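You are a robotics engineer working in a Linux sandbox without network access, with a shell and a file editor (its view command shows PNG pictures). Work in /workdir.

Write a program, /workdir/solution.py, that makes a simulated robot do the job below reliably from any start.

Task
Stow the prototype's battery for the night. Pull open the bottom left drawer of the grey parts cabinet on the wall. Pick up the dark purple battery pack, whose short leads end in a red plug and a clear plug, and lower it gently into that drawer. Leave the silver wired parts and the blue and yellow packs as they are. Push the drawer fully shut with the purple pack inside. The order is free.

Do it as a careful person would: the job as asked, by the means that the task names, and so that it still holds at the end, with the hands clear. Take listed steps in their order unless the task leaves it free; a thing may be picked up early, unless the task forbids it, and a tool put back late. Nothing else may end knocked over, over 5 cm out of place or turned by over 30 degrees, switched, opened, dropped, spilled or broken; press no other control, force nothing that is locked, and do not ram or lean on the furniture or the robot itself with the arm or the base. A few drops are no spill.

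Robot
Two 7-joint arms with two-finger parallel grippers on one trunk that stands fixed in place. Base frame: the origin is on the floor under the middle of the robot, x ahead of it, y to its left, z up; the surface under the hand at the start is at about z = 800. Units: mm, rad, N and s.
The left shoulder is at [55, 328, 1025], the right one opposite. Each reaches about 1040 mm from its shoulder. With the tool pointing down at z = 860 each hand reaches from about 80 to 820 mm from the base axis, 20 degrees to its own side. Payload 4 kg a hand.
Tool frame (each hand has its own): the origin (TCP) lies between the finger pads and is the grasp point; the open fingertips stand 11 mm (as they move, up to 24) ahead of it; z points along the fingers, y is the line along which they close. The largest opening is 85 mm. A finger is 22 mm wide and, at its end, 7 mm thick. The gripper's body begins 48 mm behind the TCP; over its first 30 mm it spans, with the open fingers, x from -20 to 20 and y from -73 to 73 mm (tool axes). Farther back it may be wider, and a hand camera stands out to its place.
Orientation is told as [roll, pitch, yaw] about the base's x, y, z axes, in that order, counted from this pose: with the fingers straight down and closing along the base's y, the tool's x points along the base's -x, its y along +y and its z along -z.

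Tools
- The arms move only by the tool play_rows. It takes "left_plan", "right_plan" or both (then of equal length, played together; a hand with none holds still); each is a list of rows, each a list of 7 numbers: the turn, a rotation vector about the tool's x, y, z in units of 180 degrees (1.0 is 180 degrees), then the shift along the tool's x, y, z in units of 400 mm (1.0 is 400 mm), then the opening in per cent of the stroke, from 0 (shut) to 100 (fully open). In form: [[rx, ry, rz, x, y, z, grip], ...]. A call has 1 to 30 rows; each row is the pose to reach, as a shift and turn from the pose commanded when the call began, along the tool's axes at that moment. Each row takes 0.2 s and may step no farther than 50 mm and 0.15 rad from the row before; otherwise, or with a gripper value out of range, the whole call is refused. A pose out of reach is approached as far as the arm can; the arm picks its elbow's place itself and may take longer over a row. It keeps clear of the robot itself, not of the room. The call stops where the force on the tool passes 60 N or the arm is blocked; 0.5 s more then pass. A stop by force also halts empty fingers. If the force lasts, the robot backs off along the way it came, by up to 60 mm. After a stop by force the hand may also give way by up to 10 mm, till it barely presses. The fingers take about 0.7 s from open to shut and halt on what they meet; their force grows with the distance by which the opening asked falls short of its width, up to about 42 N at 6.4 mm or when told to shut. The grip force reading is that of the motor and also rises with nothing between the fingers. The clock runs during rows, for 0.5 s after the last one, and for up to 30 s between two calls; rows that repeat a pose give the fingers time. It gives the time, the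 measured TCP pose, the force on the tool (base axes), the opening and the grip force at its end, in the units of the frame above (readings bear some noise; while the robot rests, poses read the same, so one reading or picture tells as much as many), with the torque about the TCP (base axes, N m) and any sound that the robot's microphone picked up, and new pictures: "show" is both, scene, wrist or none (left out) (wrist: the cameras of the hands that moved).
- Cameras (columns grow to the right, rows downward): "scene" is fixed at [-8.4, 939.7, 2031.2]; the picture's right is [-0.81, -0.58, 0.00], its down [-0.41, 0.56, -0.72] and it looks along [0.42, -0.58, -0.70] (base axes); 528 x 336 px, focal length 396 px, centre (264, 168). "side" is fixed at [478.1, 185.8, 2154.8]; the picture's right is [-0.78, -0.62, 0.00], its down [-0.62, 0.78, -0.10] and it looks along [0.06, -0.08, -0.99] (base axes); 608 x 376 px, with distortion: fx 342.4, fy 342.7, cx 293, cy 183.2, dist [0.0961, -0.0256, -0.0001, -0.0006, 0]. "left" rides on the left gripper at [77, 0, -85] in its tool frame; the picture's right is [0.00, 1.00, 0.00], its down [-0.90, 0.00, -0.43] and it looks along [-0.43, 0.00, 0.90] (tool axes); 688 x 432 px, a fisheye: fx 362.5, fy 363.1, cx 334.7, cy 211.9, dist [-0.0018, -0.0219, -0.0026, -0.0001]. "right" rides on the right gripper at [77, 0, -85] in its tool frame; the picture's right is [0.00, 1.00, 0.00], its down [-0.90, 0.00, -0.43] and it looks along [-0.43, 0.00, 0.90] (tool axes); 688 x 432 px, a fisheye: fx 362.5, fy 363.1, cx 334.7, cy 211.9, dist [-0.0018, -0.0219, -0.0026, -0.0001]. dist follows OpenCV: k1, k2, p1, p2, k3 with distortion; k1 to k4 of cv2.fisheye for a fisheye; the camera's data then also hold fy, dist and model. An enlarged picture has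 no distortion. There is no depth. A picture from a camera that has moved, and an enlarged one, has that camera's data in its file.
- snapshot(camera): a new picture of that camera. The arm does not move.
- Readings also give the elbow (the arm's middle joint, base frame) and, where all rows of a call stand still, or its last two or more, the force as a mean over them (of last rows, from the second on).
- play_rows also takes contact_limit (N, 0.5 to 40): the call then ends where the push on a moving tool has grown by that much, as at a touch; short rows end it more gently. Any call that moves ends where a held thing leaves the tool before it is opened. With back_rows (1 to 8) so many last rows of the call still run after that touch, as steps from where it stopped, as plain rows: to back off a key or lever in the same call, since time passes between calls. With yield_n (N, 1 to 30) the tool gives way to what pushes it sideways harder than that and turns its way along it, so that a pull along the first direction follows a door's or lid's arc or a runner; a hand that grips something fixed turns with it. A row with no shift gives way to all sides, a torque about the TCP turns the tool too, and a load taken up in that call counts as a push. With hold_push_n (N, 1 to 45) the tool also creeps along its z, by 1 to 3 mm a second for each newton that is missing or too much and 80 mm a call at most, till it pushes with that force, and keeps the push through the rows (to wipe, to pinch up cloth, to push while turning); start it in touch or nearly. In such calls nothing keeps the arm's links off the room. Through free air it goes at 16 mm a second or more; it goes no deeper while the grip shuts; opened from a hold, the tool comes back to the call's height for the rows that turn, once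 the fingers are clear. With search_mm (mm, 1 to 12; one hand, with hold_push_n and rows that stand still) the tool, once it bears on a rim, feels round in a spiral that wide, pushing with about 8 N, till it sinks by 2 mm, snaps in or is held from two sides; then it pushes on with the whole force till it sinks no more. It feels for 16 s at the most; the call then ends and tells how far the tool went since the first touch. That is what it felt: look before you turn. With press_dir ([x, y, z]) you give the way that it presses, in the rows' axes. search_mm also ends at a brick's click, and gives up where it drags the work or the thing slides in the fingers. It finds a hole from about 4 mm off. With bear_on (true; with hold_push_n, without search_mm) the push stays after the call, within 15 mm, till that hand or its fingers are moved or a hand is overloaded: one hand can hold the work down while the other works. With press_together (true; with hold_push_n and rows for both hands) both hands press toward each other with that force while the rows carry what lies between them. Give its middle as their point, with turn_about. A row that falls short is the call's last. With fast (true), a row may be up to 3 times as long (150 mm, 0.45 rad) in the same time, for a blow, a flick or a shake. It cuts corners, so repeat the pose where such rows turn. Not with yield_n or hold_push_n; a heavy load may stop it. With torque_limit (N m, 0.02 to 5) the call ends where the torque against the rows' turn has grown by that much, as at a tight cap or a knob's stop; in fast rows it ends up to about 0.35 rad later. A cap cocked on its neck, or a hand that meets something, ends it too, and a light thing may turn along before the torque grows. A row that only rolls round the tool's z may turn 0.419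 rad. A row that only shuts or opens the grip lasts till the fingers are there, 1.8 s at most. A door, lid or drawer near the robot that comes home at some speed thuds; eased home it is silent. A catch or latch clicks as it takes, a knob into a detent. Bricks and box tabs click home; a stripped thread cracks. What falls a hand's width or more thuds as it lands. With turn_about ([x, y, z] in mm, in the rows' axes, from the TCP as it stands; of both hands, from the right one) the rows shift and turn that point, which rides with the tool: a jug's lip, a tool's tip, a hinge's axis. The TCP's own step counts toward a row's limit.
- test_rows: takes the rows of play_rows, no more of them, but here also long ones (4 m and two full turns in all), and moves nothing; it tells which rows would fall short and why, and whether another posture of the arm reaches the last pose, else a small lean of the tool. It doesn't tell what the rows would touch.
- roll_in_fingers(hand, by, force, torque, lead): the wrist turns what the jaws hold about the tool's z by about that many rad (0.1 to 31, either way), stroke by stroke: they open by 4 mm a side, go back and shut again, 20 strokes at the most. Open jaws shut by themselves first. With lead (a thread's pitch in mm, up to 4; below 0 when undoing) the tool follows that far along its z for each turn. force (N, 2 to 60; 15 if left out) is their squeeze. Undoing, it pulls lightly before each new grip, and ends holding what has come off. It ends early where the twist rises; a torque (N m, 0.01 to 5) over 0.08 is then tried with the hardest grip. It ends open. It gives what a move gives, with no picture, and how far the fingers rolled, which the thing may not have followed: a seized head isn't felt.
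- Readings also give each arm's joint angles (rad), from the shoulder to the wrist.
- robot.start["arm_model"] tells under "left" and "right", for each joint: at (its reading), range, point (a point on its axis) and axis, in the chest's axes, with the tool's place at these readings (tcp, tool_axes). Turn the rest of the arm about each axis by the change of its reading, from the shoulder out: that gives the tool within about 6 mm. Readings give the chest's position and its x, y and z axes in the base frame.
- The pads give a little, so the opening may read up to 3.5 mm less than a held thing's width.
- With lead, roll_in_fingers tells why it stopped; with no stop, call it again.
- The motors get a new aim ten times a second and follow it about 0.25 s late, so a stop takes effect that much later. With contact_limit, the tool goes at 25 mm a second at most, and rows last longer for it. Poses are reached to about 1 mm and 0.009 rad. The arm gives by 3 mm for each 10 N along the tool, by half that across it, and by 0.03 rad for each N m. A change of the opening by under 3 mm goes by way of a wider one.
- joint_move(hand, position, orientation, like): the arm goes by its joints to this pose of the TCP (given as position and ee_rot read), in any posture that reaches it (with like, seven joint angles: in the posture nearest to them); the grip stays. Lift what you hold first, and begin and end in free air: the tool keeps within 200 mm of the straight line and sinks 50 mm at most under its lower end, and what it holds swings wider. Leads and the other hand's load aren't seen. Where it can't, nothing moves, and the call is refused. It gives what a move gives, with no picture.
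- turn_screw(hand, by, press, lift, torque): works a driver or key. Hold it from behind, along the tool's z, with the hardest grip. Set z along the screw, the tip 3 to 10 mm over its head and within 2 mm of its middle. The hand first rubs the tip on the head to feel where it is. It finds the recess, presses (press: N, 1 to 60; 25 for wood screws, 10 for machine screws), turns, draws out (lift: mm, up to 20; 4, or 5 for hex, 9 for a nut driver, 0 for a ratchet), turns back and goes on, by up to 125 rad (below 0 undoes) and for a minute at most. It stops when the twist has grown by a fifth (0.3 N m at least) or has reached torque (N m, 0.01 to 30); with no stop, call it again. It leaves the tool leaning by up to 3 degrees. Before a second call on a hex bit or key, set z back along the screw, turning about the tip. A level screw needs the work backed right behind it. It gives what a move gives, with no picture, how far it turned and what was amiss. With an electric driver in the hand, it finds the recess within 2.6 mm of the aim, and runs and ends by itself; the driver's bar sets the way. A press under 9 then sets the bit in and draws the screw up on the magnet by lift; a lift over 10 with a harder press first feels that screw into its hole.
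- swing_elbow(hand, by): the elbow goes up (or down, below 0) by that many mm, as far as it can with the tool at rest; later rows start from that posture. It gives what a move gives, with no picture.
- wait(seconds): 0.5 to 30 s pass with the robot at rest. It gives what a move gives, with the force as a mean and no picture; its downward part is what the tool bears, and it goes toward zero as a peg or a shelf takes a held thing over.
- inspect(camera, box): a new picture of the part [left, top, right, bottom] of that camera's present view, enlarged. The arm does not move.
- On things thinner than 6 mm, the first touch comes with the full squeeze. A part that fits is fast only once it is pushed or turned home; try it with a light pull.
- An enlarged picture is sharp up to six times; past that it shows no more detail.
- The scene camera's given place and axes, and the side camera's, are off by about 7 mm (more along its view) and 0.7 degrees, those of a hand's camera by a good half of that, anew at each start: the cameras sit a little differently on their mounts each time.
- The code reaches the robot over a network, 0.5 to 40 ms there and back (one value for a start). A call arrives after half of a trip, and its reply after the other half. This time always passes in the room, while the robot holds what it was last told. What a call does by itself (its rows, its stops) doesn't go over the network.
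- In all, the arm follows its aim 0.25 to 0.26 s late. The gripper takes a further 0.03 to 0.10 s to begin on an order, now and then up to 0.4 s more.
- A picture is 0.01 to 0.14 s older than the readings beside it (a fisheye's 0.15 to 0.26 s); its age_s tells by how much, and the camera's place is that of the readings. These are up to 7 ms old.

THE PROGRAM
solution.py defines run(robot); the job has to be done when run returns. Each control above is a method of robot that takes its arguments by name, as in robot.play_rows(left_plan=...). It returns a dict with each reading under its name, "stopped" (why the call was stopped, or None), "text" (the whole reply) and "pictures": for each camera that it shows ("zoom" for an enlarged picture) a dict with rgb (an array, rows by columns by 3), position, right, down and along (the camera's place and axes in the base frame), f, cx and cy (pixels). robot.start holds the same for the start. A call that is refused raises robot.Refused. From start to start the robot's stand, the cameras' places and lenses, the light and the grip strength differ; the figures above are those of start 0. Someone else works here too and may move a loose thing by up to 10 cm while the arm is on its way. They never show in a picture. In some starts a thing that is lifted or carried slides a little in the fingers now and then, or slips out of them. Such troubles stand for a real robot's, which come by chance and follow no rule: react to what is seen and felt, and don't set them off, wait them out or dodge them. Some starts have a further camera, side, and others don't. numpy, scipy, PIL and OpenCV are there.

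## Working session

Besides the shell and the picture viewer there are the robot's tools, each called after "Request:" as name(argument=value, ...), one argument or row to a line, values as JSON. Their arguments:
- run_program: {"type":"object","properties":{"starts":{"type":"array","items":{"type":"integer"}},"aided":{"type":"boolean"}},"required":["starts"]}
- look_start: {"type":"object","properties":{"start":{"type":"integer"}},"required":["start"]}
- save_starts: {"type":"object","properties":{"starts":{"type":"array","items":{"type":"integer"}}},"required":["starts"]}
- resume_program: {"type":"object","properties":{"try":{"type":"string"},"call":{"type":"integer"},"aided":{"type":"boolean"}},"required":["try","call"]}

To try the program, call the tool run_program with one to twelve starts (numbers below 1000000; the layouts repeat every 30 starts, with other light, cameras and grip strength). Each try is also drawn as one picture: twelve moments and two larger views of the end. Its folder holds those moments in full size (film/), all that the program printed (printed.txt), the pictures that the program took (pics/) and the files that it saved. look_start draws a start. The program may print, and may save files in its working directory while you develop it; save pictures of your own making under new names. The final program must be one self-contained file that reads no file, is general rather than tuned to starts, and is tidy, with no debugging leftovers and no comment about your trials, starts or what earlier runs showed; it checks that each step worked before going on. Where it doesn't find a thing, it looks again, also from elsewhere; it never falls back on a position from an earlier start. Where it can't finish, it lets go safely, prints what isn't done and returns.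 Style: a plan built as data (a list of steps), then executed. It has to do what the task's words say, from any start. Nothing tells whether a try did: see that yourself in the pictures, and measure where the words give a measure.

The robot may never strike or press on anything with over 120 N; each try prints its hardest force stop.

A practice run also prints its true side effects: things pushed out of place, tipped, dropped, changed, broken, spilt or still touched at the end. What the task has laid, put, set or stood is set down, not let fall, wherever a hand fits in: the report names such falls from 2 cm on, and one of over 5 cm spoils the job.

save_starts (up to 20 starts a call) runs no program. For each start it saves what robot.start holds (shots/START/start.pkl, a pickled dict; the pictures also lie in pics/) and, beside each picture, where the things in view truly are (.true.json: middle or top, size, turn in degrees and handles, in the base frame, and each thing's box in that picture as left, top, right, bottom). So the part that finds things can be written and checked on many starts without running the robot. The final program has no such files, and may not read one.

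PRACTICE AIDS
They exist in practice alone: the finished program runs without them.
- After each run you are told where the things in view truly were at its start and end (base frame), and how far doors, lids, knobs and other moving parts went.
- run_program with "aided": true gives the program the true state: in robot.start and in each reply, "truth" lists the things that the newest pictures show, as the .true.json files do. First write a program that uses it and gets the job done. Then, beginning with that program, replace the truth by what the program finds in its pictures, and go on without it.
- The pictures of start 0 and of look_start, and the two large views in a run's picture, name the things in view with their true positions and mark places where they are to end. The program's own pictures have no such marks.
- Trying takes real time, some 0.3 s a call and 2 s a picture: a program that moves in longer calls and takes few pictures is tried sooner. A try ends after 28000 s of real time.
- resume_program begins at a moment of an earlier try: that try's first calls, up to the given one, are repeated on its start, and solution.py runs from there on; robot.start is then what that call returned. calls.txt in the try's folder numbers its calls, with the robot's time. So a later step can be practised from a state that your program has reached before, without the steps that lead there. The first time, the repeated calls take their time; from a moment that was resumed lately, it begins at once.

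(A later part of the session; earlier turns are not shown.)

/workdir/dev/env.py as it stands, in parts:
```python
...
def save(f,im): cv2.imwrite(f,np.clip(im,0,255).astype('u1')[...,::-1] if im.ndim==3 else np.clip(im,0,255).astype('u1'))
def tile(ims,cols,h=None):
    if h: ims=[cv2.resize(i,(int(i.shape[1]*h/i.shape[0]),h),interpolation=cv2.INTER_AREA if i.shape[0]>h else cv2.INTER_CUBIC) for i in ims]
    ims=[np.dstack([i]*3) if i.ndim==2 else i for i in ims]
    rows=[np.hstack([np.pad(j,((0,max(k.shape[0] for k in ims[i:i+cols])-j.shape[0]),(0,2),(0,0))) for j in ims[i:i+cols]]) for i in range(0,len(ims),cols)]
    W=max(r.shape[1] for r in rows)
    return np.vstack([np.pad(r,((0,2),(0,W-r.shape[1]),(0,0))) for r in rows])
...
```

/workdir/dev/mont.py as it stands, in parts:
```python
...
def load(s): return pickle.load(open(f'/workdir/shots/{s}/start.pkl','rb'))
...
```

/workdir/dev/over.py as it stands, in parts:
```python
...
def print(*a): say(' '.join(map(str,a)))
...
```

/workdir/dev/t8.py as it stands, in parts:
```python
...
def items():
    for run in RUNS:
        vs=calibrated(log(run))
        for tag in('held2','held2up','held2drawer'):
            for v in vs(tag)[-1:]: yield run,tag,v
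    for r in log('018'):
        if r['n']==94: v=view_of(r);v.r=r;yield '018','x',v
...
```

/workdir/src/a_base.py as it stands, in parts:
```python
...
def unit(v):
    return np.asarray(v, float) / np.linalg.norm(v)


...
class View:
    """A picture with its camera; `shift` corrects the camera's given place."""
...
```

View /workdir/view/ends.png

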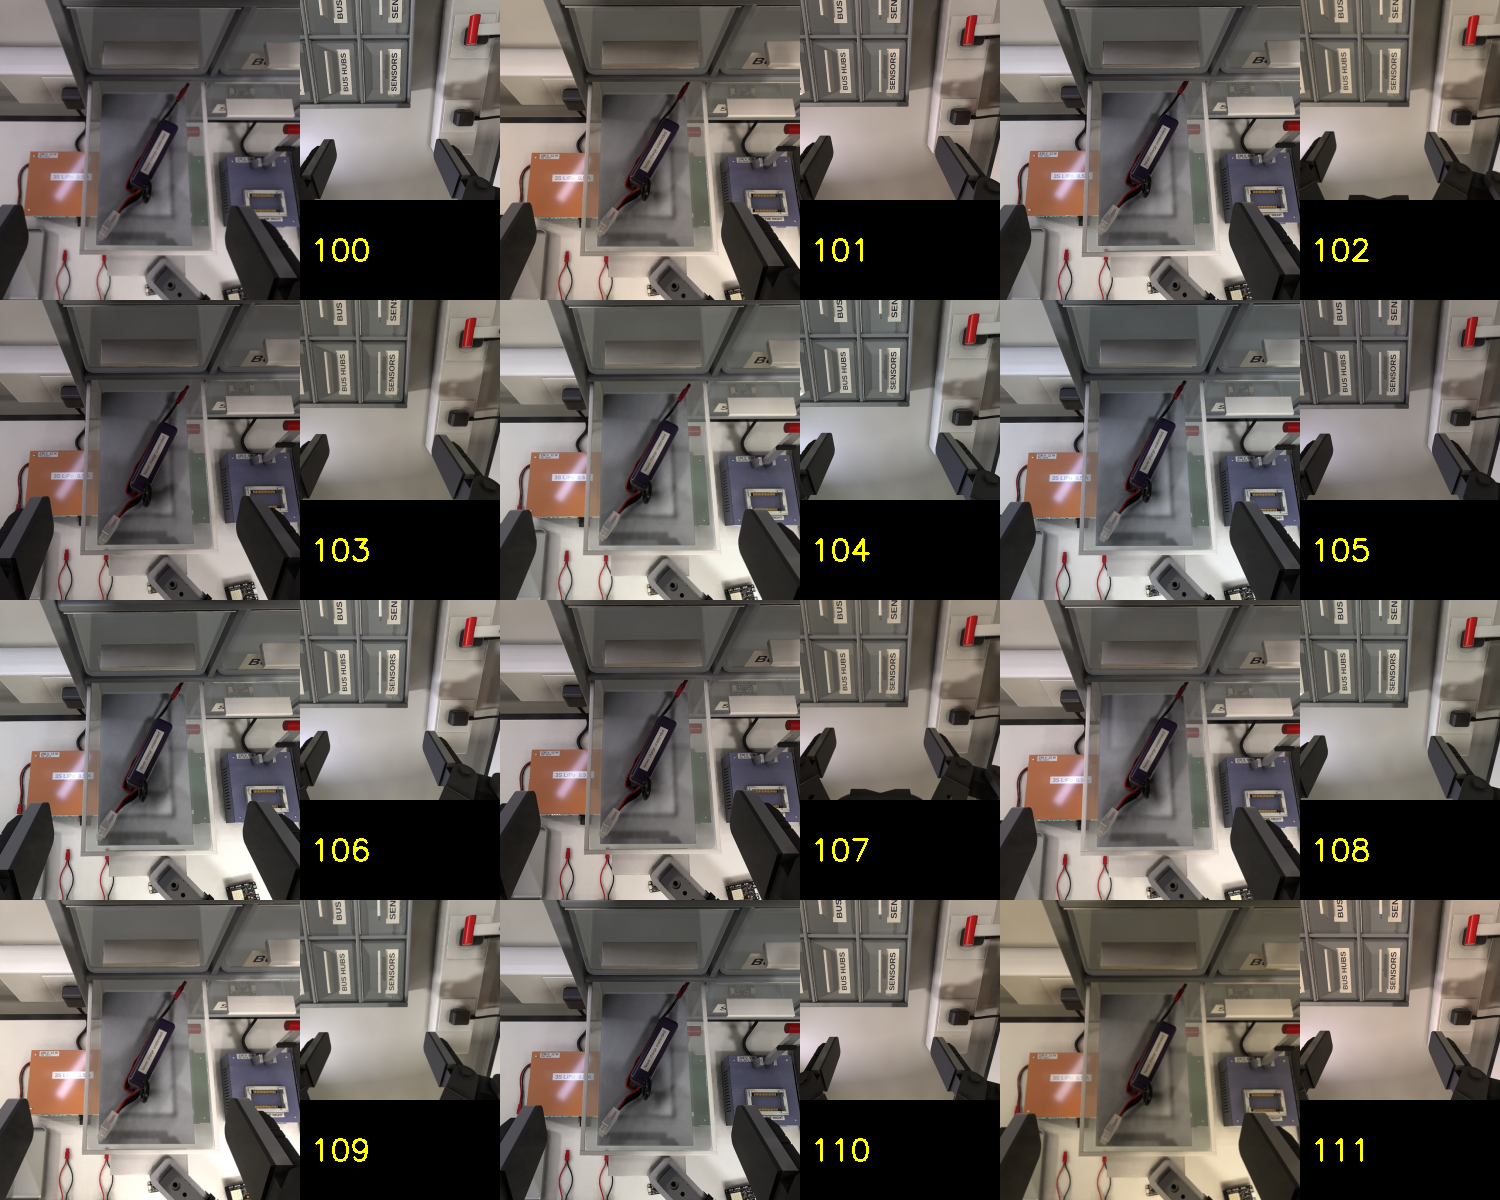

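Request:
run_program(
  starts=[2012,2013,2014,2015,2016,2017,2018,2019,2020,2021,2022,2023],
)

```text
start 2012: the program ran to its end; ended at 249 s after 116 calls; force stops 0; side effects: none; picture: runs/032_start2012/film.png
truly, at the start (base frame, mm): bottom left parts cabinet drawer middle [955.0, 76.0, 1089.0], slid to 0.0 (shut 0.0, open 125.0); purple battery pack middle [619.0, 605.0, 843.0], turned -88.0 degrees; bottom left parts cabinet drawer inside top [956.0, 76.0, 1072.0], turned -90.0 degrees; parts dish middle [600.0, -295.0, 821.0], turned -90.0 degrees; bare spare frame middle [534.0, -130.0, 801.0], turned -20.0 degrees; red battery plug middle [608.0, 541.0, 846.0], turned 162.0 degrees; blue spare pack middle [620.0, 205.0, 808.0], turned 0.0 degrees
truly, at the end (base frame, mm): bottom left parts cabinet drawer middle [955.0, 76.0, 1089.0], slid to -0.0 (shut 0.0, open 125.0); purple battery pack middle [961.0, 70.0, 1086.0], turned -27.0 degrees; parts dish middle [600.0, -295.0, 821.0], turned -90.0 degrees; bare spare frame middle [534.0, -130.0, 801.0], turned -20.0 degrees; blue spare pack middle [620.0, 205.0, 808.0], turned 0.0 degrees
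truly, parts that move: bottom left parts cabinet drawer slides from 0 (shut) to 125 (open) mm: 0 at the start, 0 to 124.8 on the way, -0 at the end; parts scale tare button slides from 0 (shut) to 2 (open) mm: -0 at the start, -0 to -0 on the way, -0 at the end; programmer start key slides from 0 (shut) to 2 (open) mm: -0 at the start, -0 to -0 on the way, -0 at the end; programmer press arm turns from 0 (shut) to 100 (open) degrees: 100 at the start, 100 to 100 on the way, 100 at the end; third third parts cabinet drawer slides from 0 (shut) to 125 (open) mm: 0 at the start, 0 to 0 on the way, 0 at the end; bottom third parts cabinet drawer slides from 0 (shut) to 125 (open) mm: 0 at the start, 0 to 0 on the way, 0 at the end; sensor tester start key slides from 0 (shut) to 2 (open) mm: -0 at the start, -0 to -0 on the way, -0 at the end; sensor tester press arm turns from 0 (shut) to 100 (open) degrees: 100 at the start, 100 to 100 on the way, 100 at the end
The purple pack is in the bottom left drawer, and the drawer is shut.

start 2013: the program ran to its end; ended at 244 s after 115 calls; force stops 0; side effects: none; picture: runs/032_start2013/film.png
truly, at the start (base frame, mm): bottom left parts cabinet drawer middle [955.0, 76.0, 1089.0], slid to 0.0 (shut 0.0, open 125.0); purple battery pack middle [619.0, 605.0, 843.0], turned -88.0 degrees; bottom left parts cabinet drawer inside top [956.0, 76.0, 1072.0], turned -90.0 degrees; parts dish middle [600.0, -295.0, 821.0], turned -90.0 degrees; bare spare frame middle [534.0, -130.0, 801.0], turned -20.0 degrees; red battery plug middle [608.0, 541.0, 846.0], turned 162.0 degrees; blue spare pack middle [620.0, 205.0, 808.0], turned 0.0 degrees
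truly, at the end (base frame, mm): bottom left parts cabinet drawer middle [955.0, 76.0, 1089.0], slid to 0.0 (shut 0.0, open 125.0); purple battery pack middle [959.0, 67.0, 1086.0], turned -28.0 degrees; parts dish middle [600.0, -295.0, 821.0], turned -90.0 degrees; bare spare frame middle [534.0, -130.0, 801.0], turned -20.0 degrees; blue spare pack middle [620.0, 205.0, 808.0], turned 0.0 degrees
truly, parts that move: bottom left parts cabinet drawer slides from 0 (shut) to 125 (open) mm: 0 at the start, 0 to 124.8 on the way, 0 at the end; parts scale tare button slides from 0 (shut) to 2 (open) mm: -0 at the start, -0 to -0 on the way, -0 at the end; programmer start key slides from 0 (shut) to 2 (open) mm: -0 at the start, -0 to -0 on the way, -0 at the end; programmer press arm turns from 0 (shut) to 100 (open) degrees: 100 at the start, 100 to 100 on the way, 100 at the end; third third parts cabinet drawer slides from 0 (shut) to 125 (open) mm: 0 at the start, 0 to 0 on the way, 0 at the end; bottom third parts cabinet drawer slides from 0 (shut) to 125 (open) mm: 0 at the start, 0 to 0 on the way, 0 at the end; third right parts cabinet drawer slides from 0 (shut) to 125 (open) mm: 0 at the start, 0 to 0 on the way, 0 at the end; sensor tester start key slides from 0 (shut) to 2 (open) mm: -0 at the start, -0 to -0 on the way, -0 at the end
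The purple pack is in the bottom left drawer, and the drawer is shut.

start 2014: the program ran to its end; ended at 223 s after 113 calls; force stops 0; side effects: none; picture: runs/032_start2014/film.png
truly, at the start (base frame, mm): bottom left parts cabinet drawer middle [955.0, 76.0, 1089.0], slid to 0.0 (shut 0.0, open 125.0); purple battery pack middle [619.0, 605.0, 843.0], turned -88.0 degrees; bottom left parts cabinet drawer inside top [956.0, 76.0, 1072.0], turned -90.0 degrees; parts dish middle [600.0, -295.0, 821.0], turned -90.0 degrees; bare spare frame middle [534.0, -130.0, 801.0], turned -20.0 degrees; red battery plug middle [608.0, 541.0, 846.0], turned 162.0 degrees; blue spare pack middle [620.0, 205.0, 808.0], turned 0.0 degrees
truly, at the end (base frame, mm): bottom left parts cabinet drawer middle [955.0, 76.0, 1089.0], slid to 0.3 (shut 0.0, open 125.0); purple battery pack middle [958.0, 72.0, 1086.0], turned -26.0 degrees; parts dish middle [600.0, -295.0, 821.0], turned -90.0 degrees; bare spare frame middle [534.0, -130.0, 801.0], turned -20.0 degrees; blue spare pack middle [620.0, 205.0, 808.0], turned 0.0 degrees
truly, parts that move: bottom left parts cabinet drawer slides from 0 (shut) to 125 (open) mm: 0 at the start, 0 to 124.8 on the way, 0.3 at the end; parts scale tare button slides from 0 (shut) to 2 (open) mm: -0 at the start, -0 to -0 on the way, -0 at the end; programmer press arm turns from 0 (shut) to 100 (open) degrees: 100 at the start, 100 to 100 on the way, 100 at the end; third third parts cabinet drawer slides from 0 (shut) to 125 (open) mm: 0 at the start, 0 to 0 on the way, 0 at the end; bottom third parts cabinet drawer slides from 0 (shut) to 125 (open) mm: 0 at the start, 0 to 0 on the way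, 0 at the end; third right parts cabinet drawer slides from 0 (shut) to 125 (open) mm: 0 at the start, 0 to 0 on the way, 0 at the end; programmer start key slides from 0 (shut) to 2 (open) mm: -0 at the start, -0 to -0 on the way, -0 at the end; sensor tester start key slides from 0 (shut) to 2 (open) mm: -0 at the start, -0 to -0 on the way, -0 at the end
The purple pack is in the bottom left drawer, and the drawer is shut.

start 2015: the program ran to its end; ended at 276 s after 132 calls; force stops 0; side effects: none; picture: runs/032_start2015/film.png
truly, at the start (base frame, mm): bottom left parts cabinet drawer middle [955.0, 76.0, 1089.0], slid to 0.0 (shut 0.0, open 125.0); purple battery pack middle [619.0, 605.0, 843.0], turned -88.0 degrees; bottom left parts cabinet drawer inside top [956.0, 76.0, 1072.0], turned -90.0 degrees; parts dish middle [600.0, -295.0, 821.0], turned -90.0 degrees; bare spare frame middle [534.0, -130.0, 801.0], turned -20.0 degrees; red battery plug middle [608.0, 541.0, 846.0], turned 162.0 degrees; blue spare pack middle [620.0, 205.0, 808.0], turned 0.0 degrees
truly, at the end (base frame, mm): bottom left parts cabinet drawer middle [955.0, 76.0, 1089.0], slid to 0.0 (shut 0.0, open 125.0); purple battery pack middle [961.0, 64.0, 1086.0], turned -19.0 degrees; parts dish middle [600.0, -295.0, 821.0], turned -90.0 degrees; bare spare frame middle [534.0, -130.0, 801.0], turned -20.0 degrees; blue spare pack middle [620.0, 205.0, 808.0], turned 0.0 degrees
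truly, parts that move: bottom left parts cabinet drawer slides from 0 (shut) to 125 (open) mm: 0 at the start, 0 to 124.8 on the way, 0 at the end; parts scale tare button slides from 0 (shut) to 2 (open) mm: -0 at the start, -0 to -0 on the way, -0 at the end; programmer start key slides from 0 (shut) to 2 (open) mm: -0 at the start, -0 to -0 on the way, -0 at the end; programmer press arm turns from 0 (shut) to 100 (open) degrees: 100 at the start, 100 to 100 on the way, 100 at the end; third third parts cabinet drawer slides from 0 (shut) to 125 (open) mm: 0 at the start, 0 to 0 on the way, 0 at the end; bottom third parts cabinet drawer slides from 0 (shut) to 125 (open) mm: 0 at the start, 0 to 0 on the way, 0 at the end; third right parts cabinet drawer slides from 0 (shut) to 125 (open) mm: 0 at the start, 0 to 0 on the way, 0 at the end; bottom right parts cabinet drawer slides from 0 (shut) to 125 (open) mm: 0 at the start, 0 to 0 on the way, 0 at the end
Could not stand the pack on a clear patch: the left hand was stopped in row 7 (left hand): the held thing left the tool.
The purple pack is in the bottom left drawer, and the drawer is shut.

start 2016: the program ran to its end; ended at 245 s after 115 calls; force stops 0; side effects: none; picture: runs/032_start2016/film.png
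truly, at the start (base frame, mm): bottom left parts cabinet drawer middle [955.0, 76.0, 1089.0], slid to 0.0 (shut 0.0, open 125.0); purple battery pack middle [619.0, 605.0, 843.0], turned -88.0 degrees; bottom left parts cabinet drawer inside top [956.0, 76.0, 1072.0], turned -90.0 degrees; parts dish middle [600.0, -295.0, 821.0], turned -90.0 degrees; bare spare frame middle [534.0, -130.0, 801.0], turned -20.0 degrees; red battery plug middle [608.0, 541.0, 846.0], turned 162.0 degrees; blue spare pack middle [620.0, 205.0, 808.0], turned 0.0 degrees
truly, at the end (base frame, mm): bottom left parts cabinet drawer middle [955.0, 76.0, 1089.0], slid to 0.1 (shut 0.0, open 125.0); purple battery pack middle [958.0, 70.0, 1086.0], turned -28.0 degrees; parts dish middle [600.0, -295.0, 821.0], turned -90.0 degrees; bare spare frame middle [534.0, -130.0, 801.0], turned -20.0 degrees; blue spare pack middle [620.0, 205.0, 808.0], turned 0.0 degrees
truly, parts that move: bottom left parts cabinet drawer slides from 0 (shut) to 125 (open) mm: 0 at the start, 0 to 124.8 on the way, 0.1 at the end; parts scale tare button slides from 0 (shut) to 2 (open) mm: -0 at the start, -0 to -0 on the way, -0 at the end; programmer press arm turns from 0 (shut) to 100 (open) degrees: 100 at the start, 100 to 100 on the way, 100 at the end; third third parts cabinet drawer slides from 0 (shut) to 125 (open) mm: 0 at the start, 0 to 0 on the way, 0 at the end; bottom third parts cabinet drawer slides from 0 (shut) to 125 (open) mm: 0 at the start, 0 to 0 on the way, 0 at the end; third right parts cabinet drawer slides from 0 (shut) to 125 (open) mm: 0 at the start, 0 to 0 on the way, 0 at the end; programmer start key slides from 0 (shut) to 2 (open) mm: -0 at the start, -0 to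 -0 on the way, -0 at the end; sensor tester start key slides from 0 (shut) to 2 (open) mm: -0 at the start, -0 to -0 on the way, -0 at the end
The purple pack is in the bottom left drawer, and the drawer is shut.

start 2017: the program ran to its end; ended at 300 s after 169 calls; force stops 0; side effects: none; picture: runs/032_start2017/film.png
truly, at the start (base frame, mm): bottom left parts cabinet drawer middle [955.0, 76.0, 1089.0], slid to 0.0 (shut 0.0, open 125.0); purple battery pack middle [619.0, 605.0, 843.0], turned -88.0 degrees; bottom left parts cabinet drawer inside top [956.0, 76.0, 1072.0], turned -90.0 degrees; parts dish middle [600.0, -295.0, 821.0], turned -90.0 degrees; bare spare frame middle [534.0, -130.0, 801.0], turned -20.0 degrees; red battery plug middle [608.0, 541.0, 846.0], turned 162.0 degrees; blue spare pack middle [620.0, 205.0, 808.0], turned 0.0 degrees
truly, at the end (base frame, mm): bottom left parts cabinet drawer middle [955.0, 76.0, 1089.0], slid to 0.0 (shut 0.0, open 125.0); purple battery pack middle [616.0, 658.0, 817.0], turned -75.0 degrees; parts dish middle [600.0, -295.0, 821.0], turned -90.0 degrees; bare spare frame middle [534.0, -130.0, 801.0], turned -20.0 degrees
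truly, parts that move: bottom left parts cabinet drawer slides from 0 (shut) to 125 (open) mm: 0 at the start, 0 to 0 on the way, 0 at the end; parts scale tare button slides from 0 (shut) to 2 (open) mm: -0 at the start, -0 to -0 on the way, -0 at the end; programmer start key slides from 0 (shut) to 2 (open) mm: -0 at the start, -0 to -0 on the way, -0 at the end; programmer press arm turns from 0 (shut) to 100 (open) degrees: 100 at the start, 100 to 100 on the way, 100 at the end; third third parts cabinet drawer slides from 0 (shut) to 125 (open) mm: 0 at the start, 0 to 0 on the way, 0 at the end; bottom third parts cabinet drawer slides from 0 (shut) to 125 (open) mm: 0 at the start, 0 to 0 on the way, 0 at the end; third right parts cabinet drawer slides from 0 (shut) to 125 (open) mm: 0 at the start, 0 to 0 on the way, 0 at the end; bottom right parts cabinet drawer slides from 0 (shut) to 125 (open) mm: 0 at the start, 0 to 0 on the way, 0 at the end
Could not stand the pack on a clear patch: the left hand was stopped in row 7 (left hand): the held thing left the tool.
Could not find the purple pack: it found no way there; nothing moved.
Could not find the purple pack: it found no way there; nothing moved.
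Could not find the purple pack: it found no way there; nothing moved.
Not done: find the purple pack; stand the pack on a clear patch; pull the drawer open; see how the pack stands; pick the pack up; lower the pack into the drawer; see that the pack lies inside; take the left hand clear; push the drawer shut; see that the drawer is shut; take the right hand clear.

start 2018: the program ran to its end; ended at 448 s after 205 calls; force stops 0; side effects: none; picture: runs/032_start2018/film.png
truly, at the start (base frame, mm): bottom left parts cabinet drawer middle [955.0, 76.0, 1089.0], slid to 0.0 (shut 0.0, open 125.0); purple battery pack middle [619.0, 605.0, 843.0], turned -88.0 degrees; bottom left parts cabinet drawer inside top [956.0, 76.0, 1072.0], turned -90.0 degrees; parts dish middle [600.0, -295.0, 821.0], turned -90.0 degrees; bare spare frame middle [534.0, -130.0, 801.0], turned -20.0 degrees; red battery plug middle [608.0, 541.0, 846.0], turned 162.0 degrees; blue spare pack middle [620.0, 205.0, 808.0], turned 0.0 degrees
truly, at the end (base frame, mm): bottom left parts cabinet drawer middle [955.0, 76.0, 1089.0], slid to 0.0 (shut 0.0, open 125.0); purple battery pack middle [962.0, 67.0, 1086.0], turned -27.0 degrees; parts dish middle [600.0, -295.0, 821.0], turned -90.0 degrees; bare spare frame middle [534.0, -130.0, 801.0], turned -20.0 degrees; blue spare pack middle [620.0, 205.0, 808.0], turned 0.0 degrees
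truly, parts that move: bottom left parts cabinet drawer slides from 0 (shut) to 125 (open) mm: 0 at the start, 0 to 124.8 on the way, 0 at the end; parts scale tare button slides from 0 (shut) to 2 (open) mm: -0 at the start, -0 to -0 on the way, -0 at the end; programmer press arm turns from 0 (shut) to 100 (open) degrees: 100 at the start, 100 to 100 on the way, 100 at the end; third third parts cabinet drawer slides from 0 (shut) to 125 (open) mm: 0 at the start, 0 to 0 on the way, 0 at the end; bottom third parts cabinet drawer slides from 0 (shut) to 125 (open) mm: 0 at the start, 0 to 0 on the way, 0 at the end; third right parts cabinet drawer slides from 0 (shut) to 125 (open) mm: 0 at the start, 0 to 0 on the way, 0 at the end; programmer start key slides from 0 (shut) to 2 (open) mm: -0 at the start, -0 to -0 on the way, -0 at the end; sensor tester start key slides from 0 (shut) to 2 (open) mm: -0 at the start, -0 to -0 on the way, -0 at the end
Could not pick the pack up: the left hand was stopped in row 8 (left hand): the held thing left the tool.
The purple pack is in the bottom left drawer, and the drawer is shut.

start 2019: the program ran to its end; ended at 245 s after 114 calls; force stops 0; side effects: none; picture: runs/032_start2019/film.png
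truly, at the start (base frame, mm): bottom left parts cabinet drawer middle [955.0, 76.0, 1089.0], slid to 0.0 (shut 0.0, open 125.0); purple battery pack middle [619.0, 605.0, 843.0], turned -88.0 degrees; bottom left parts cabinet drawer inside top [956.0, 76.0, 1072.0], turned -90.0 degrees; parts dish middle [600.0, -295.0, 821.0], turned -90.0 degrees; bare spare frame middle [534.0, -130.0, 801.0], turned -20.0 degrees; red battery plug middle [608.0, 541.0, 846.0], turned 162.0 degrees; blue spare pack middle [620.0, 205.0, 808.0], turned 0.0 degrees
truly, at the end (base frame, mm): bottom left parts cabinet drawer middle [955.0, 76.0, 1089.0], slid to 0.1 (shut 0.0, open 125.0); purple battery pack middle [962.0, 70.0, 1086.0], turned -28.0 degrees; parts dish middle [600.0, -295.0, 821.0], turned -90.0 degrees; bare spare frame middle [534.0, -130.0, 801.0], turned -20.0 degrees; blue spare pack middle [620.0, 205.0, 808.0], turned 0.0 degrees
truly, parts that move: bottom left parts cabinet drawer slides from 0 (shut) to 125 (open) mm: 0 at the start, 0 to 124.8 on the way, 0.1 at the end; parts scale tare button slides from 0 (shut) to 2 (open) mm: -0 at the start, -0 to -0 on the way, -0 at the end; programmer start key slides from 0 (shut) to 2 (open) mm: -0 at the start, -0 to -0 on the way, -0 at the end; programmer press arm turns from 0 (shut) to 100 (open) degrees: 100 at the start, 100 to 100 on the way, 100 at the end; third third parts cabinet drawer slides from 0 (shut) to 125 (open) mm: 0 at the start, 0 to 0 on the way, 0 at the end; bottom third parts cabinet drawer slides from 0 (shut) to 125 (open) mm: 0 at the start, 0 to 0 on the way, 0 at the end; third right parts cabinet drawer slides from 0 (shut) to 125 (open) mm: 0 at the start, 0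 to 0 on the way, 0 at the end; sensor tester start key slides from 0 (shut) to 2 (open) mm: -0 at the start, -0 to -0 on the way, -0 at the end
The purple pack is in the bottom left drawer, and the drawer is shut.

start 2020: the program ran to its end; ended at 248 s after 115 calls; force stops 0; side effects: none; picture: runs/032_start2020/film.png
truly, at the start (base frame, mm): bottom left parts cabinet drawer middle [955.0, 76.0, 1089.0], slid to 0.0 (shut 0.0, open 125.0); purple battery pack middle [619.0, 605.0, 843.0], turned -88.0 degrees; parts dish middle [600.0, -295.0, 821.0], turned -90.0 degrees; bare spare frame middle [534.0, -130.0, 801.0], turned -20.0 degrees; red battery plug middle [608.0, 541.0, 846.0], turned 162.0 degrees; blue spare pack middle [620.0, 205.0, 808.0], turned 0.0 degrees
truly, at the end (base frame, mm): bottom left parts cabinet drawer middle [955.0, 76.0, 1089.0], slid to 0.1 (shut 0.0, open 125.0); purple battery pack middle [957.0, 68.0, 1086.0], turned -29.0 degrees; parts dish middle [600.0, -295.0, 821.0], turned -90.0 degrees; bare spare frame middle [534.0, -130.0, 801.0], turned -20.0 degrees; blue spare pack middle [620.0, 205.0, 808.0], turned 0.0 degrees
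truly, parts that move: bottom left parts cabinet drawer slides from 0 (shut) to 125 (open) mm: 0 at the start, 0 to 124.8 on the way, 0.1 at the end; parts scale tare button slides from 0 (shut) to 2 (open) mm: -0 at the start, -0 to -0 on the way, -0 at the end; programmer press arm turns from 0 (shut) to 100 (open) degrees: 100 at the start, 100 to 100 on the way, 100 at the end; third third parts cabinet drawer slides from 0 (shut) to 125 (open) mm: 0 at the start, 0 to 0 on the way, 0 at the end; bottom third parts cabinet drawer slides from 0 (shut) to 125 (open) mm: 0 at the start, 0 to 0 on the way, 0 at the end; programmer start key slides from 0 (shut) to 2 (open) mm: -0 at the start, -0 to -0 on the way, -0 at the end; sensor tester start key slides from 0 (shut) to 2 (open) mm: -0 at the start, -0 to -0 on the way, -0 at the end; sensor tester press arm turns from 0 (shut) to 100 (open) degrees: 100 at the start, 100 to 100 on the way, 100 at the end
The purple pack is in the bottom left drawer, and the drawer is shut.

start 2021: the program ran to its end; ended at 244 s after 114 calls; force stops 0; side effects: none; picture: runs/032_start2021/film.png
truly, at the start (base frame, mm): bottom left parts cabinet drawer middle [955.0, 76.0, 1089.0], slid to 0.0 (shut 0.0, open 125.0); purple battery pack middle [619.0, 605.0, 843.0], turned -88.0 degrees; bottom left parts cabinet drawer inside top [956.0, 76.0, 1072.0], turned -90.0 degrees; parts dish middle [600.0, -295.0, 821.0], turned -90.0 degrees; bare spare frame middle [534.0, -130.0, 801.0], turned -20.0 degrees; red battery plug middle [608.0, 541.0, 846.0], turned 162.0 degrees; blue spare pack middle [620.0, 205.0, 808.0], turned 0.0 degrees
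truly, at the end (base frame, mm): bottom left parts cabinet drawer middle [955.0, 76.0, 1089.0], slid to -0.0 (shut 0.0, open 125.0); purple battery pack middle [959.0, 66.0, 1086.0], turned -25.0 degrees; parts dish middle [600.0, -295.0, 821.0], turned -90.0 degrees; bare spare frame middle [534.0, -130.0, 801.0], turned -20.0 degrees; blue spare pack middle [620.0, 205.0, 808.0], turned 0.0 degrees
truly, parts that move: bottom left parts cabinet drawer slides from 0 (shut) to 125 (open) mm: 0 at the start, 0 to 124.8 on the way, -0 at the end; parts scale tare button slides from 0 (shut) to 2 (open) mm: -0 at the start, -0 to -0 on the way, -0 at the end; programmer press arm turns from 0 (shut) to 100 (open) degrees: 100 at the start, 100 to 100 on the way, 100 at the end; third third parts cabinet drawer slides from 0 (shut) to 125 (open) mm: 0 at the start, 0 to 0 on the way, 0 at the end; bottom third parts cabinet drawer slides from 0 (shut) to 125 (open) mm: 0 at the start, 0 to 0 on the way, 0 at the end; third right parts cabinet drawer slides from 0 (shut) to 125 (open) mm: 0 at the start, 0 to 0 on the way, 0 at the end; bottom right parts cabinet drawer slides from 0 (shut) to 125 (open) mm: 0 at the start, 0 to 0 on the way, 0 at the end; programmer start key slides from 0 (shut) to 2 (open) mm: -0 at the start, -0 to -0 on the way, -0 at the end
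The purple pack is in the bottom left drawer, and the drawer is shut.

start 2022: the program ran to its end; ended at 245 s after 115 calls; force stops 0; side effects: none; picture: runs/032_start2022/film.png
truly, at the start (base frame, mm): bottom left parts cabinet drawer middle [955.0, 76.0, 1089.0], slid to 0.0 (shut 0.0, open 125.0); purple battery pack middle [619.0, 605.0, 843.0], turned -88.0 degrees; bottom left parts cabinet drawer inside top [956.0, 76.0, 1072.0], turned -90.0 degrees; parts dish middle [600.0, -295.0, 821.0], turned -90.0 degrees; bare spare frame middle [534.0, -130.0, 801.0], turned -20.0 degrees; red battery plug middle [608.0, 541.0, 846.0], turned 162.0 degrees; blue spare pack middle [620.0, 205.0, 808.0], turned 0.0 degrees
truly, at the end (base frame, mm): bottom left parts cabinet drawer middle [955.0, 76.0, 1089.0], slid to 0.1 (shut 0.0, open 125.0); purple battery pack middle [957.0, 66.0, 1086.0], turned -27.0 degrees; parts dish middle [600.0, -295.0, 821.0], turned -90.0 degrees; bare spare frame middle [534.0, -130.0, 801.0], turned -20.0 degrees; blue spare pack middle [620.0, 205.0, 808.0], turned 0.0 degrees
truly, parts that move: bottom left parts cabinet drawer slides from 0 (shut) to 125 (open) mm: 0 at the start, 0 to 124.8 on the way, 0.1 at the end; parts scale tare button slides from 0 (shut) to 2 (open) mm: -0 at the start, -0 to -0 on the way, -0 at the end; programmer press arm turns from 0 (shut) to 100 (open) degrees: 100 at the start, 100 to 100 on the way, 100 at the end; third third parts cabinet drawer slides from 0 (shut) to 125 (open) mm: 0 at the start, 0 to 0 on the way, 0 at the end; bottom third parts cabinet drawer slides from 0 (shut) to 125 (open) mm: 0 at the start, 0 to 0 on the way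, 0 at the end; programmer start key slides from 0 (shut) to 2 (open) mm: -0 at the start, -0 to -0 on the way, -0 at the end; sensor tester start key slides from 0 (shut) to 2 (open) mm: -0 at the start, -0 to -0 on the way, -0 at the end; sensor tester press arm turns from 0 (shut) to 100 (open) degrees: 100 at the start, 100 to 100 on the way, 100 at the end
The purple pack is in the bottom left drawer, and the drawer is shut.

start 2023: the program ran to its end; ended at 273 s after 132 calls; force stops 0; side effects: none; picture: runs/032_start2023/film.png
truly, at the start (base frame, mm): bottom left parts cabinet drawer middle [955.0, 76.0, 1089.0], slid to 0.0 (shut 0.0, open 125.0); purple battery pack middle [619.0, 605.0, 843.0], turned -88.0 degrees; bottom left parts cabinet drawer inside top [956.0, 76.0, 1072.0], turned -90.0 degrees; parts dish middle [600.0, -295.0, 821.0], turned -90.0 degrees; bare spare frame middle [534.0, -130.0, 801.0], turned -20.0 degrees; red battery plug middle [608.0, 541.0, 846.0], turned 162.0 degrees; blue spare pack middle [620.0, 205.0, 808.0], turned 0.0 degrees
truly, at the end (base frame, mm): bottom left parts cabinet drawer middle [955.0, 76.0, 1089.0], slid to 0.0 (shut 0.0, open 125.0); purple battery pack middle [960.0, 55.0, 1086.0], turned -20.0 degrees; parts dish middle [600.0, -295.0, 821.0], turned -90.0 degrees; bare spare frame middle [534.0, -130.0, 801.0], turned -20.0 degrees; blue spare pack middle [620.0, 205.0, 808.0], turned 0.0 degrees
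truly, parts that move: bottom left parts cabinet drawer slides from 0 (shut) to 125 (open) mm: 0 at the start, 0 to 124.8 on the way, 0 at the end; parts scale tare button slides from 0 (shut) to 2 (open) mm: -0 at the start, -0 to -0 on the way, -0 at the end; programmer press arm turns from 0 (shut) to 100 (open) degrees: 100 at the start, 100 to 100 on the way, 100 at the end; third third parts cabinet drawer slides from 0 (shut) to 125 (open) mm: 0 at the start, 0 to 0 on the way, 0 at the end; bottom third parts cabinet drawer slides from 0 (shut) to 125 (open) mm: 0 at the start, 0 to 0 on the way, 0 at the end; third right parts cabinet drawer slides from 0 (shut) to 125 (open) mm: 0 at the start, 0 to 0 on the way, 0 at the end; programmer start key slides from 0 (shut) to 2 (open) mm: -0 at the start, -0 to -0 on the way, -0 at the end; sensor tester start key slides from 0 (shut) to 2 (open) mm: -0 at the start, -0 to -0 on the way, -0 at the end
Could not stand the pack on a clear patch: the left hand was stopped in row 7 (left hand): the held thing left the tool.
The purple pack is in the bottom left drawer, and the drawer is shut.
```

View /workdir/runs/032_start2017/film.png

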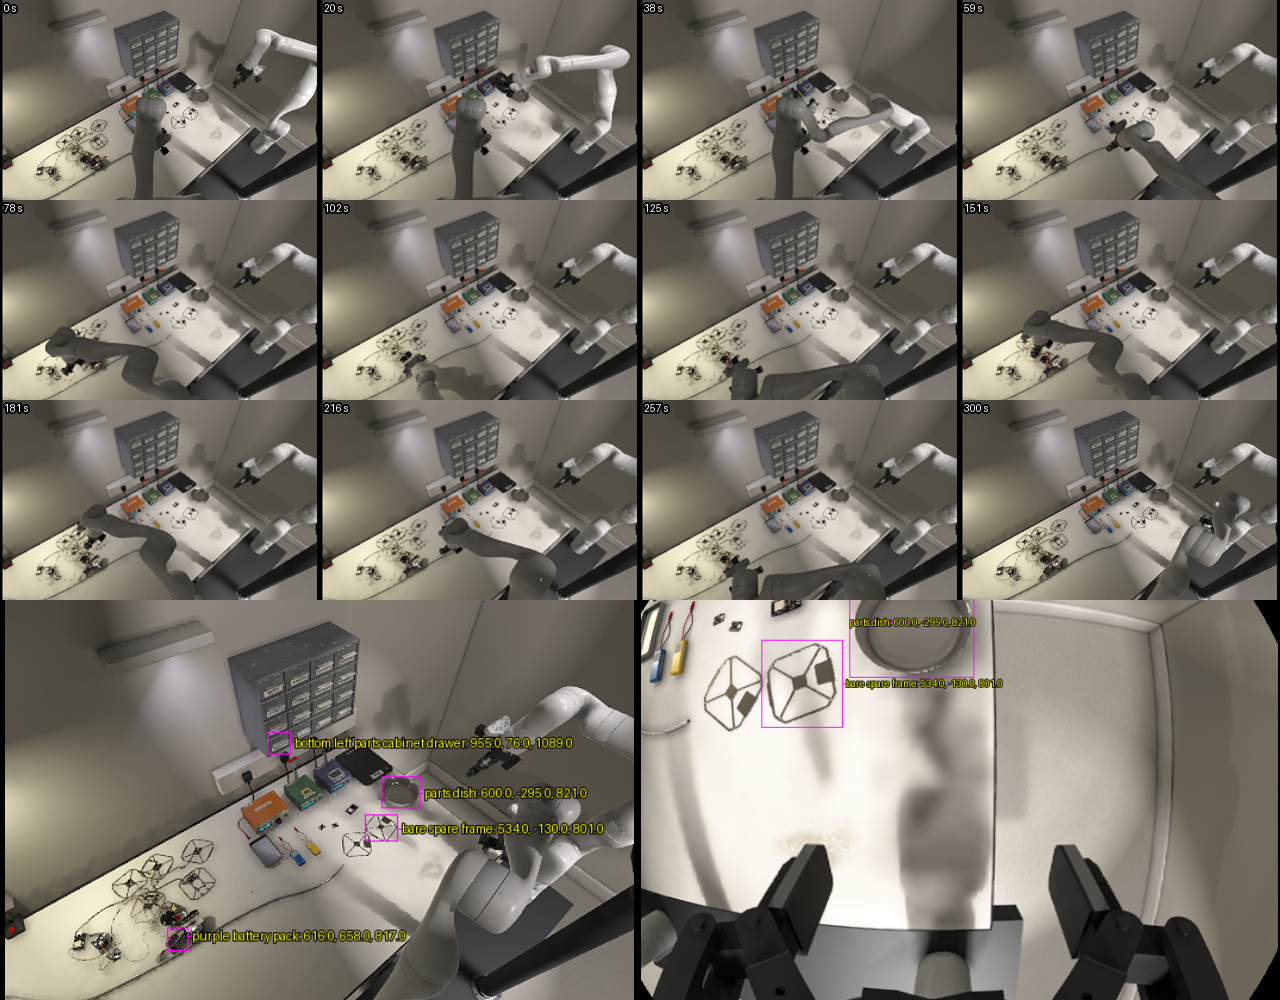

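```bash
cd /workdir; cat runs/032_start2017/calls.txt | sed -n 40,175p | tr '\n' ';'; ls runs/032_start2017/pics | grep png; cat dev/env.py; cat runs/032_start2017/pics/$(ls runs/032_start2017/pics | grep zoom.json | tail -1)
```

```text
40 81.8 s play_rows;41 81.8 s inspect;42 88.9 s test_rows;43 91.0 s play_rows;44 94.9 s play_rows;45 94.9 s inspect;46 97.6 s play_rows;47 99.3 s play_rows;48 101.5 s play_rows;49 103.1 s play_rows;50 104.6 s play_rows;51 105.9 s play_rows;52 106.2 s test_rows;53 108.1 s play_rows;54 108.1 s inspect;55 109.4 s play_rows;56 109.4 s inspect;57 110.8 s play_rows;58 110.8 s inspect;59 117.1 s play_rows;60 119.9 s joint_move;61 121.0 s play_rows;62 121.0 s snapshot;63 125.4 s joint_move;64 126.5 s play_rows;65 126.5 s snapshot;66 128.5 s joint_move;67 129.6 s play_rows;68 129.6 s snapshot;69 132.7 s joint_move;70 133.8 s play_rows;71 133.8 s snapshot;72 138.3 s joint_move;73 139.8 s play_rows;74 139.8 s inspect;75 141.2 s play_rows;76 141.2 s inspect;77 142.5 s play_rows;78 142.6 s inspect;79 150.6 s play_rows;80 153.5 s joint_move;81 155.7 s joint_move;82 155.7 s test_rows;83 159.1 s joint_move;84 162.4 s joint_move;85 164.3 s joint_move;86 167.9 s joint_move;87 170.4 s joint_move;88 171.9 s play_rows;89 171.9 s inspect;90 173.3 s play_rows;91 173.3 s inspect;92 174.6 s play_rows;93 174.6 s inspect;94 180.6 s play_rows;95 183.4 s joint_move;96 184.5 s play_rows;97 184.6 s snapshot;98 188.9 s joint_move;99 190.0 s play_rows;100 190.0 s snapshot;101 192.2 s joint_move;102 193.3 s play_rows;103 193.3 s snapshot;104 196.4 s joint_move;105 197.5 s play_rows;106 197.5 s snapshot;107 201.8 s joint_move;108 203.4 s play_rows;109 203.4 s inspect;110 204.7 s play_rows;111 204.7 s inspect;112 206.1 s play_rows;113 206.1 s inspect;114 213.0 s play_rows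;115 215.7 s joint_move;116 218.0 s joint_move;117 220.5 s joint_move;118 220.5 s test_rows;119 224.2 s joint_move;120 227.8 s joint_move;121 229.5 s joint_move;122 232.2 s joint_move;123 234.6 s joint_move;124 237.8 s joint_move;125 239.3 s play_rows;126 239.3 s inspect;127 240.7 s play_rows;128 240.7 s inspect;129 242.1 s play_rows;130 242.1 s inspect;131 248.8 s play_rows;132 251.6 s joint_move;133 252.7 s play_rows;134 252.7 s snapshot;135 257.1 s joint_move;136 258.2 s play_rows;137 258.2 s snapshot;138 260.3 s joint_move;139 261.4 s play_rows;140 261.4 s snapshot;141 264.5 s joint_move;142 265.6 s play_rows;143 265.6 s snapshot;144 270.6 s joint_move;145 272.9 s play_rows;146 272.9 s inspect;147 274.3 s play_rows;148 274.3 s inspect;149 275.6 s play_rows;150 275.7 s inspect;151 282.5 s play_rows;152 285.1 s joint_move;153 287.5 s joint_move;154 289.9 s joint_move;155 289.9 s test_rows;156 292.4 s joint_move;157 294.7 s joint_move;158 298.4 s joint_move;159 300.1 s joint_move;000_left.png
000_right.png
000_scene.png
000_side.png
001_left.png
002_right.png
007_right.png
010_right.png
020_zoom.png
022_zoom.png
034_left.png
038_left.png
041_left.png
045_left.png
049_zoom.png
051_zoom.png
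053_zoom.png
059_zoom.png
070_zoom.png
072_zoom.png
074_zoom.png
079_left.png
083_left.png
086_left.png
090_left.png
094_zoom.png
096_zoom.png
098_zoom.png
116_zoom.png
118_zoom.png
120_zoom.png
125_left.png
128_left.png
132_left.png
135_left.png
139_zoom.png
141_zoom.png
143_zoom.png
161_zoom.png
164_zoom.png
166_zoom.png
170_left.png
174_left.png
177_left.png
180_left.png
184_zoom.png
186_zoom.png
188_zoom.png
import pickle,glob,sys,time
import numpy as np
np.set_printoptions(precision=2,suppress=True,linewidth=170)
for f in sorted(glob.glob('/workdir/src/*.py')): exec(compile(open(f).read(),f,'exec'))
def start(s): return pickle.load(open(f'/workdir/shots/{s}/start.pkl','rb'))
def view_of(r):
    v=View.__new__(View);v.__dict__.update(r['view']);v.rgb=cv2.imdecode(np.frombuffer(v.rgb,'u1'),1).astype('f4');return v
def log(run): return pickle.load(open(glob.glob(f'/workdir/runs/{run}*/log.pkl')[0],'rb'))
def save(f,im): cv2.imwrite(f,np.clip(im,0,255).astype('u1')[...,::-1] if im.ndim==3 else np.clip(im,0,255).astype('u1'))
def tile(ims,cols,h=None):
    if h: ims=[cv2.resize(i,(int(i.shape[1]*h/i.shape[0]),h),interpolation=cv2.INTER_AREA if i.shape[0]>h else cv2.INTER_CUBIC) for i in ims]
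    ims=[np.dstack([i]*3) if i.ndim==2 else i for i in ims]
    rows=[np.hstack([np.pad(j,((0,max(k.shape[0] for k in ims[i:i+cols])-j.shape[0]),(0,2),(0,0))) for j in ims[i:i+cols]]) for i in range(0,len(ims),cols)]
    W=max(r.shape[1] for r in rows)
    return np.vstack([np.pad(r,((0,2),(0,W-r.shape[1]),(0,0))) for r in rows])
class H_: pass
def calibrated(L):
    """views of a log with the camera offsets applied"""
    off={}
    for r in L:
        if r['tag']=='start':
            h=H_();h.pos,h.rot=r['pos'],r['rot'];off[r['hand']]=camera_offset(h,view_of(r))[0]
    def vs(tag,sl=slice(None)):
        out=[]
        for r in [r for r in L if r['tag']==tag][sl]:
            v=view_of(r);v.position=v.position+r['rot']@off[r['hand']];v.r=r;out.append(v)
        return out
    return vs
RUNS=['011','012_start1','012_start3','012_start4','012_start5']+[f'016_start{i}' for i in range(6,12)]
{"position": [667.4, 630.5, 1053.8], "right": [0.5383, -0.8427, 0.0025], "down": [-0.8428, -0.5383, 0.0069], "along": [-0.0045, -0.0058, -1.0], "f": 570.5, "cx": 580.1, "cy": 257.1, "age_s": 0.213}
```

```bash
cd /workdir; cat > dev/pics.py <<'E'
exec(open('/workdir/dev/env.py').read())
import json
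def pic(run,n):
    f=glob.glob(f'/workdir/runs/{run}/pics/{n:03d}_*.png')[0];d=json.load(open(f[:-3]+'json'));d['rgb']=cv2.imread(f)[...,::-1];return d
def cam_err(run):
    d=pic(run,1);v=View(d,0)
    cam=np.column_stack([[0,1,0],unit([-0.9,0,-0.43]),unit([-0.43,0,0.9])])
    return v
E
python - <<'E'
exec(open('/workdir/dev/pics.py').read())
R='032_start2017'
save('/workdir/view/a.png',tile([pic(R,n)['rgb'] for n in (70,72,74,94,96,98,116,118,120)],3,480))
for n in (1,70,72,74,94,96,98,116,118,120): print(n,{k:v for k,v in pic(R,n).items() if k!='rgb'},pic(R,n)['rgb'].shape)
E
```

```text
1 {'position': [296.0, 334.7, 1213.4], 'right': [0.0008, 1.0, -0.0002], 'down': [0.9023, -0.0006, 0.4311], 'along': [0.4311, -0.0005, -0.9023], 'f': 362.5, 'cx': 334.7, 'cy': 211.9, 'fy': 363.1, 'dist': [-0.0018, -0.0219, -0.0026, -0.0001], 'model': 'fisheye', 'age_s': 0.229} (432, 688, 3)
70 {'position': [612.4, 668.6, 1068.2], 'right': [0.4506, -0.8927, 0.0012], 'down': [-0.8927, -0.4506, 0.0092], 'along': [-0.0077, -0.0052, -0.9999], 'f': 571.8, 'cx': 110.5, 'cy': 254.6, 'age_s': 0.222} (688, 688, 3)
72 {'position': [640.6, 609.3, 1067.9], 'right': [0.4447, -0.8957, 0.0016], 'down': [-0.8956, -0.4447, 0.009], 'along': [-0.0073, -0.0055, -0.9999], 'f': 620.9, 'cx': 349.4, 'cy': 265.9, 'age_s': 0.241} (688, 688, 3)
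74 {'position': [670.7, 552.2, 1068.1], 'right': [0.4443, -0.896, 0.0018], 'down': [-0.8959, -0.4442, 0.0094], 'along': [-0.0076, -0.0057, -0.9999], 'f': 572.5, 'cx': 580.9, 'cy': 255.6, 'age_s': 0.218} (688, 688, 3)
94 {'position': [601.0, 735.8, 1054.5], 'right': [0.5274, -0.8496, -0.0001], 'down': [-0.8496, -0.5274, 0.0073], 'along': [-0.0062, -0.0037, -1.0], 'f': 575.5, 'cx': 109.4, 'cy': 260.8, 'age_s': 0.211} (688, 688, 3)
96 {'position': [638.2, 680.4, 1054.6], 'right': [0.5273, -0.8496, -0.0006], 'down': [-0.8496, -0.5273, 0.0067], 'along': [-0.006, -0.0031, -1.0], 'f': 621.4, 'cx': 348.0, 'cy': 258.9, 'age_s': 0.221} (688, 688, 3)
98 {'position': [671.4, 627.1, 1053.6], 'right': [0.5346, -0.8451, 0.002], 'down': [-0.8451, -0.5345, 0.0072], 'along': [-0.0049, -0.0056, -1.0], 'f': 568.7, 'cx': 577.6, 'cy': 253.4, 'age_s': 0.218} (688, 688, 3)
116 {'position': [612.4, 668.3, 1068.6], 'right': [0.4454, -0.8953, -0.0031], 'down': [-0.8953, -0.4454, 0.002], 'along': [-0.0031, 0.0019, -1.0], 'f': 573.1, 'cx': 108.6, 'cy': 250.5, 'age_s': 0.235} (688, 688, 3)
118 {'position': [641.4, 610.3, 1066.4], 'right': [0.4457, -0.8951, 0.0024], 'down': [-0.8952, -0.4457, 0.0095], 'along': [-0.0075, -0.0064, -0.9999], 'f': 617.0, 'cx': 345.5, 'cy': 262.7, 'age_s': 0.231} (688, 688, 3)
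120 {'position': [670.9, 551.1, 1067.9], 'right': [0.446, -0.895, -0.0058], 'down': [-0.895, -0.4461, 0.0055], 'along': [-0.0074, 0.0027, -1.0], 'f': 572.5, 'cx': 576.7, 'cy': 254.6, 'age_s': 0.241} (688, 688, 3)
```

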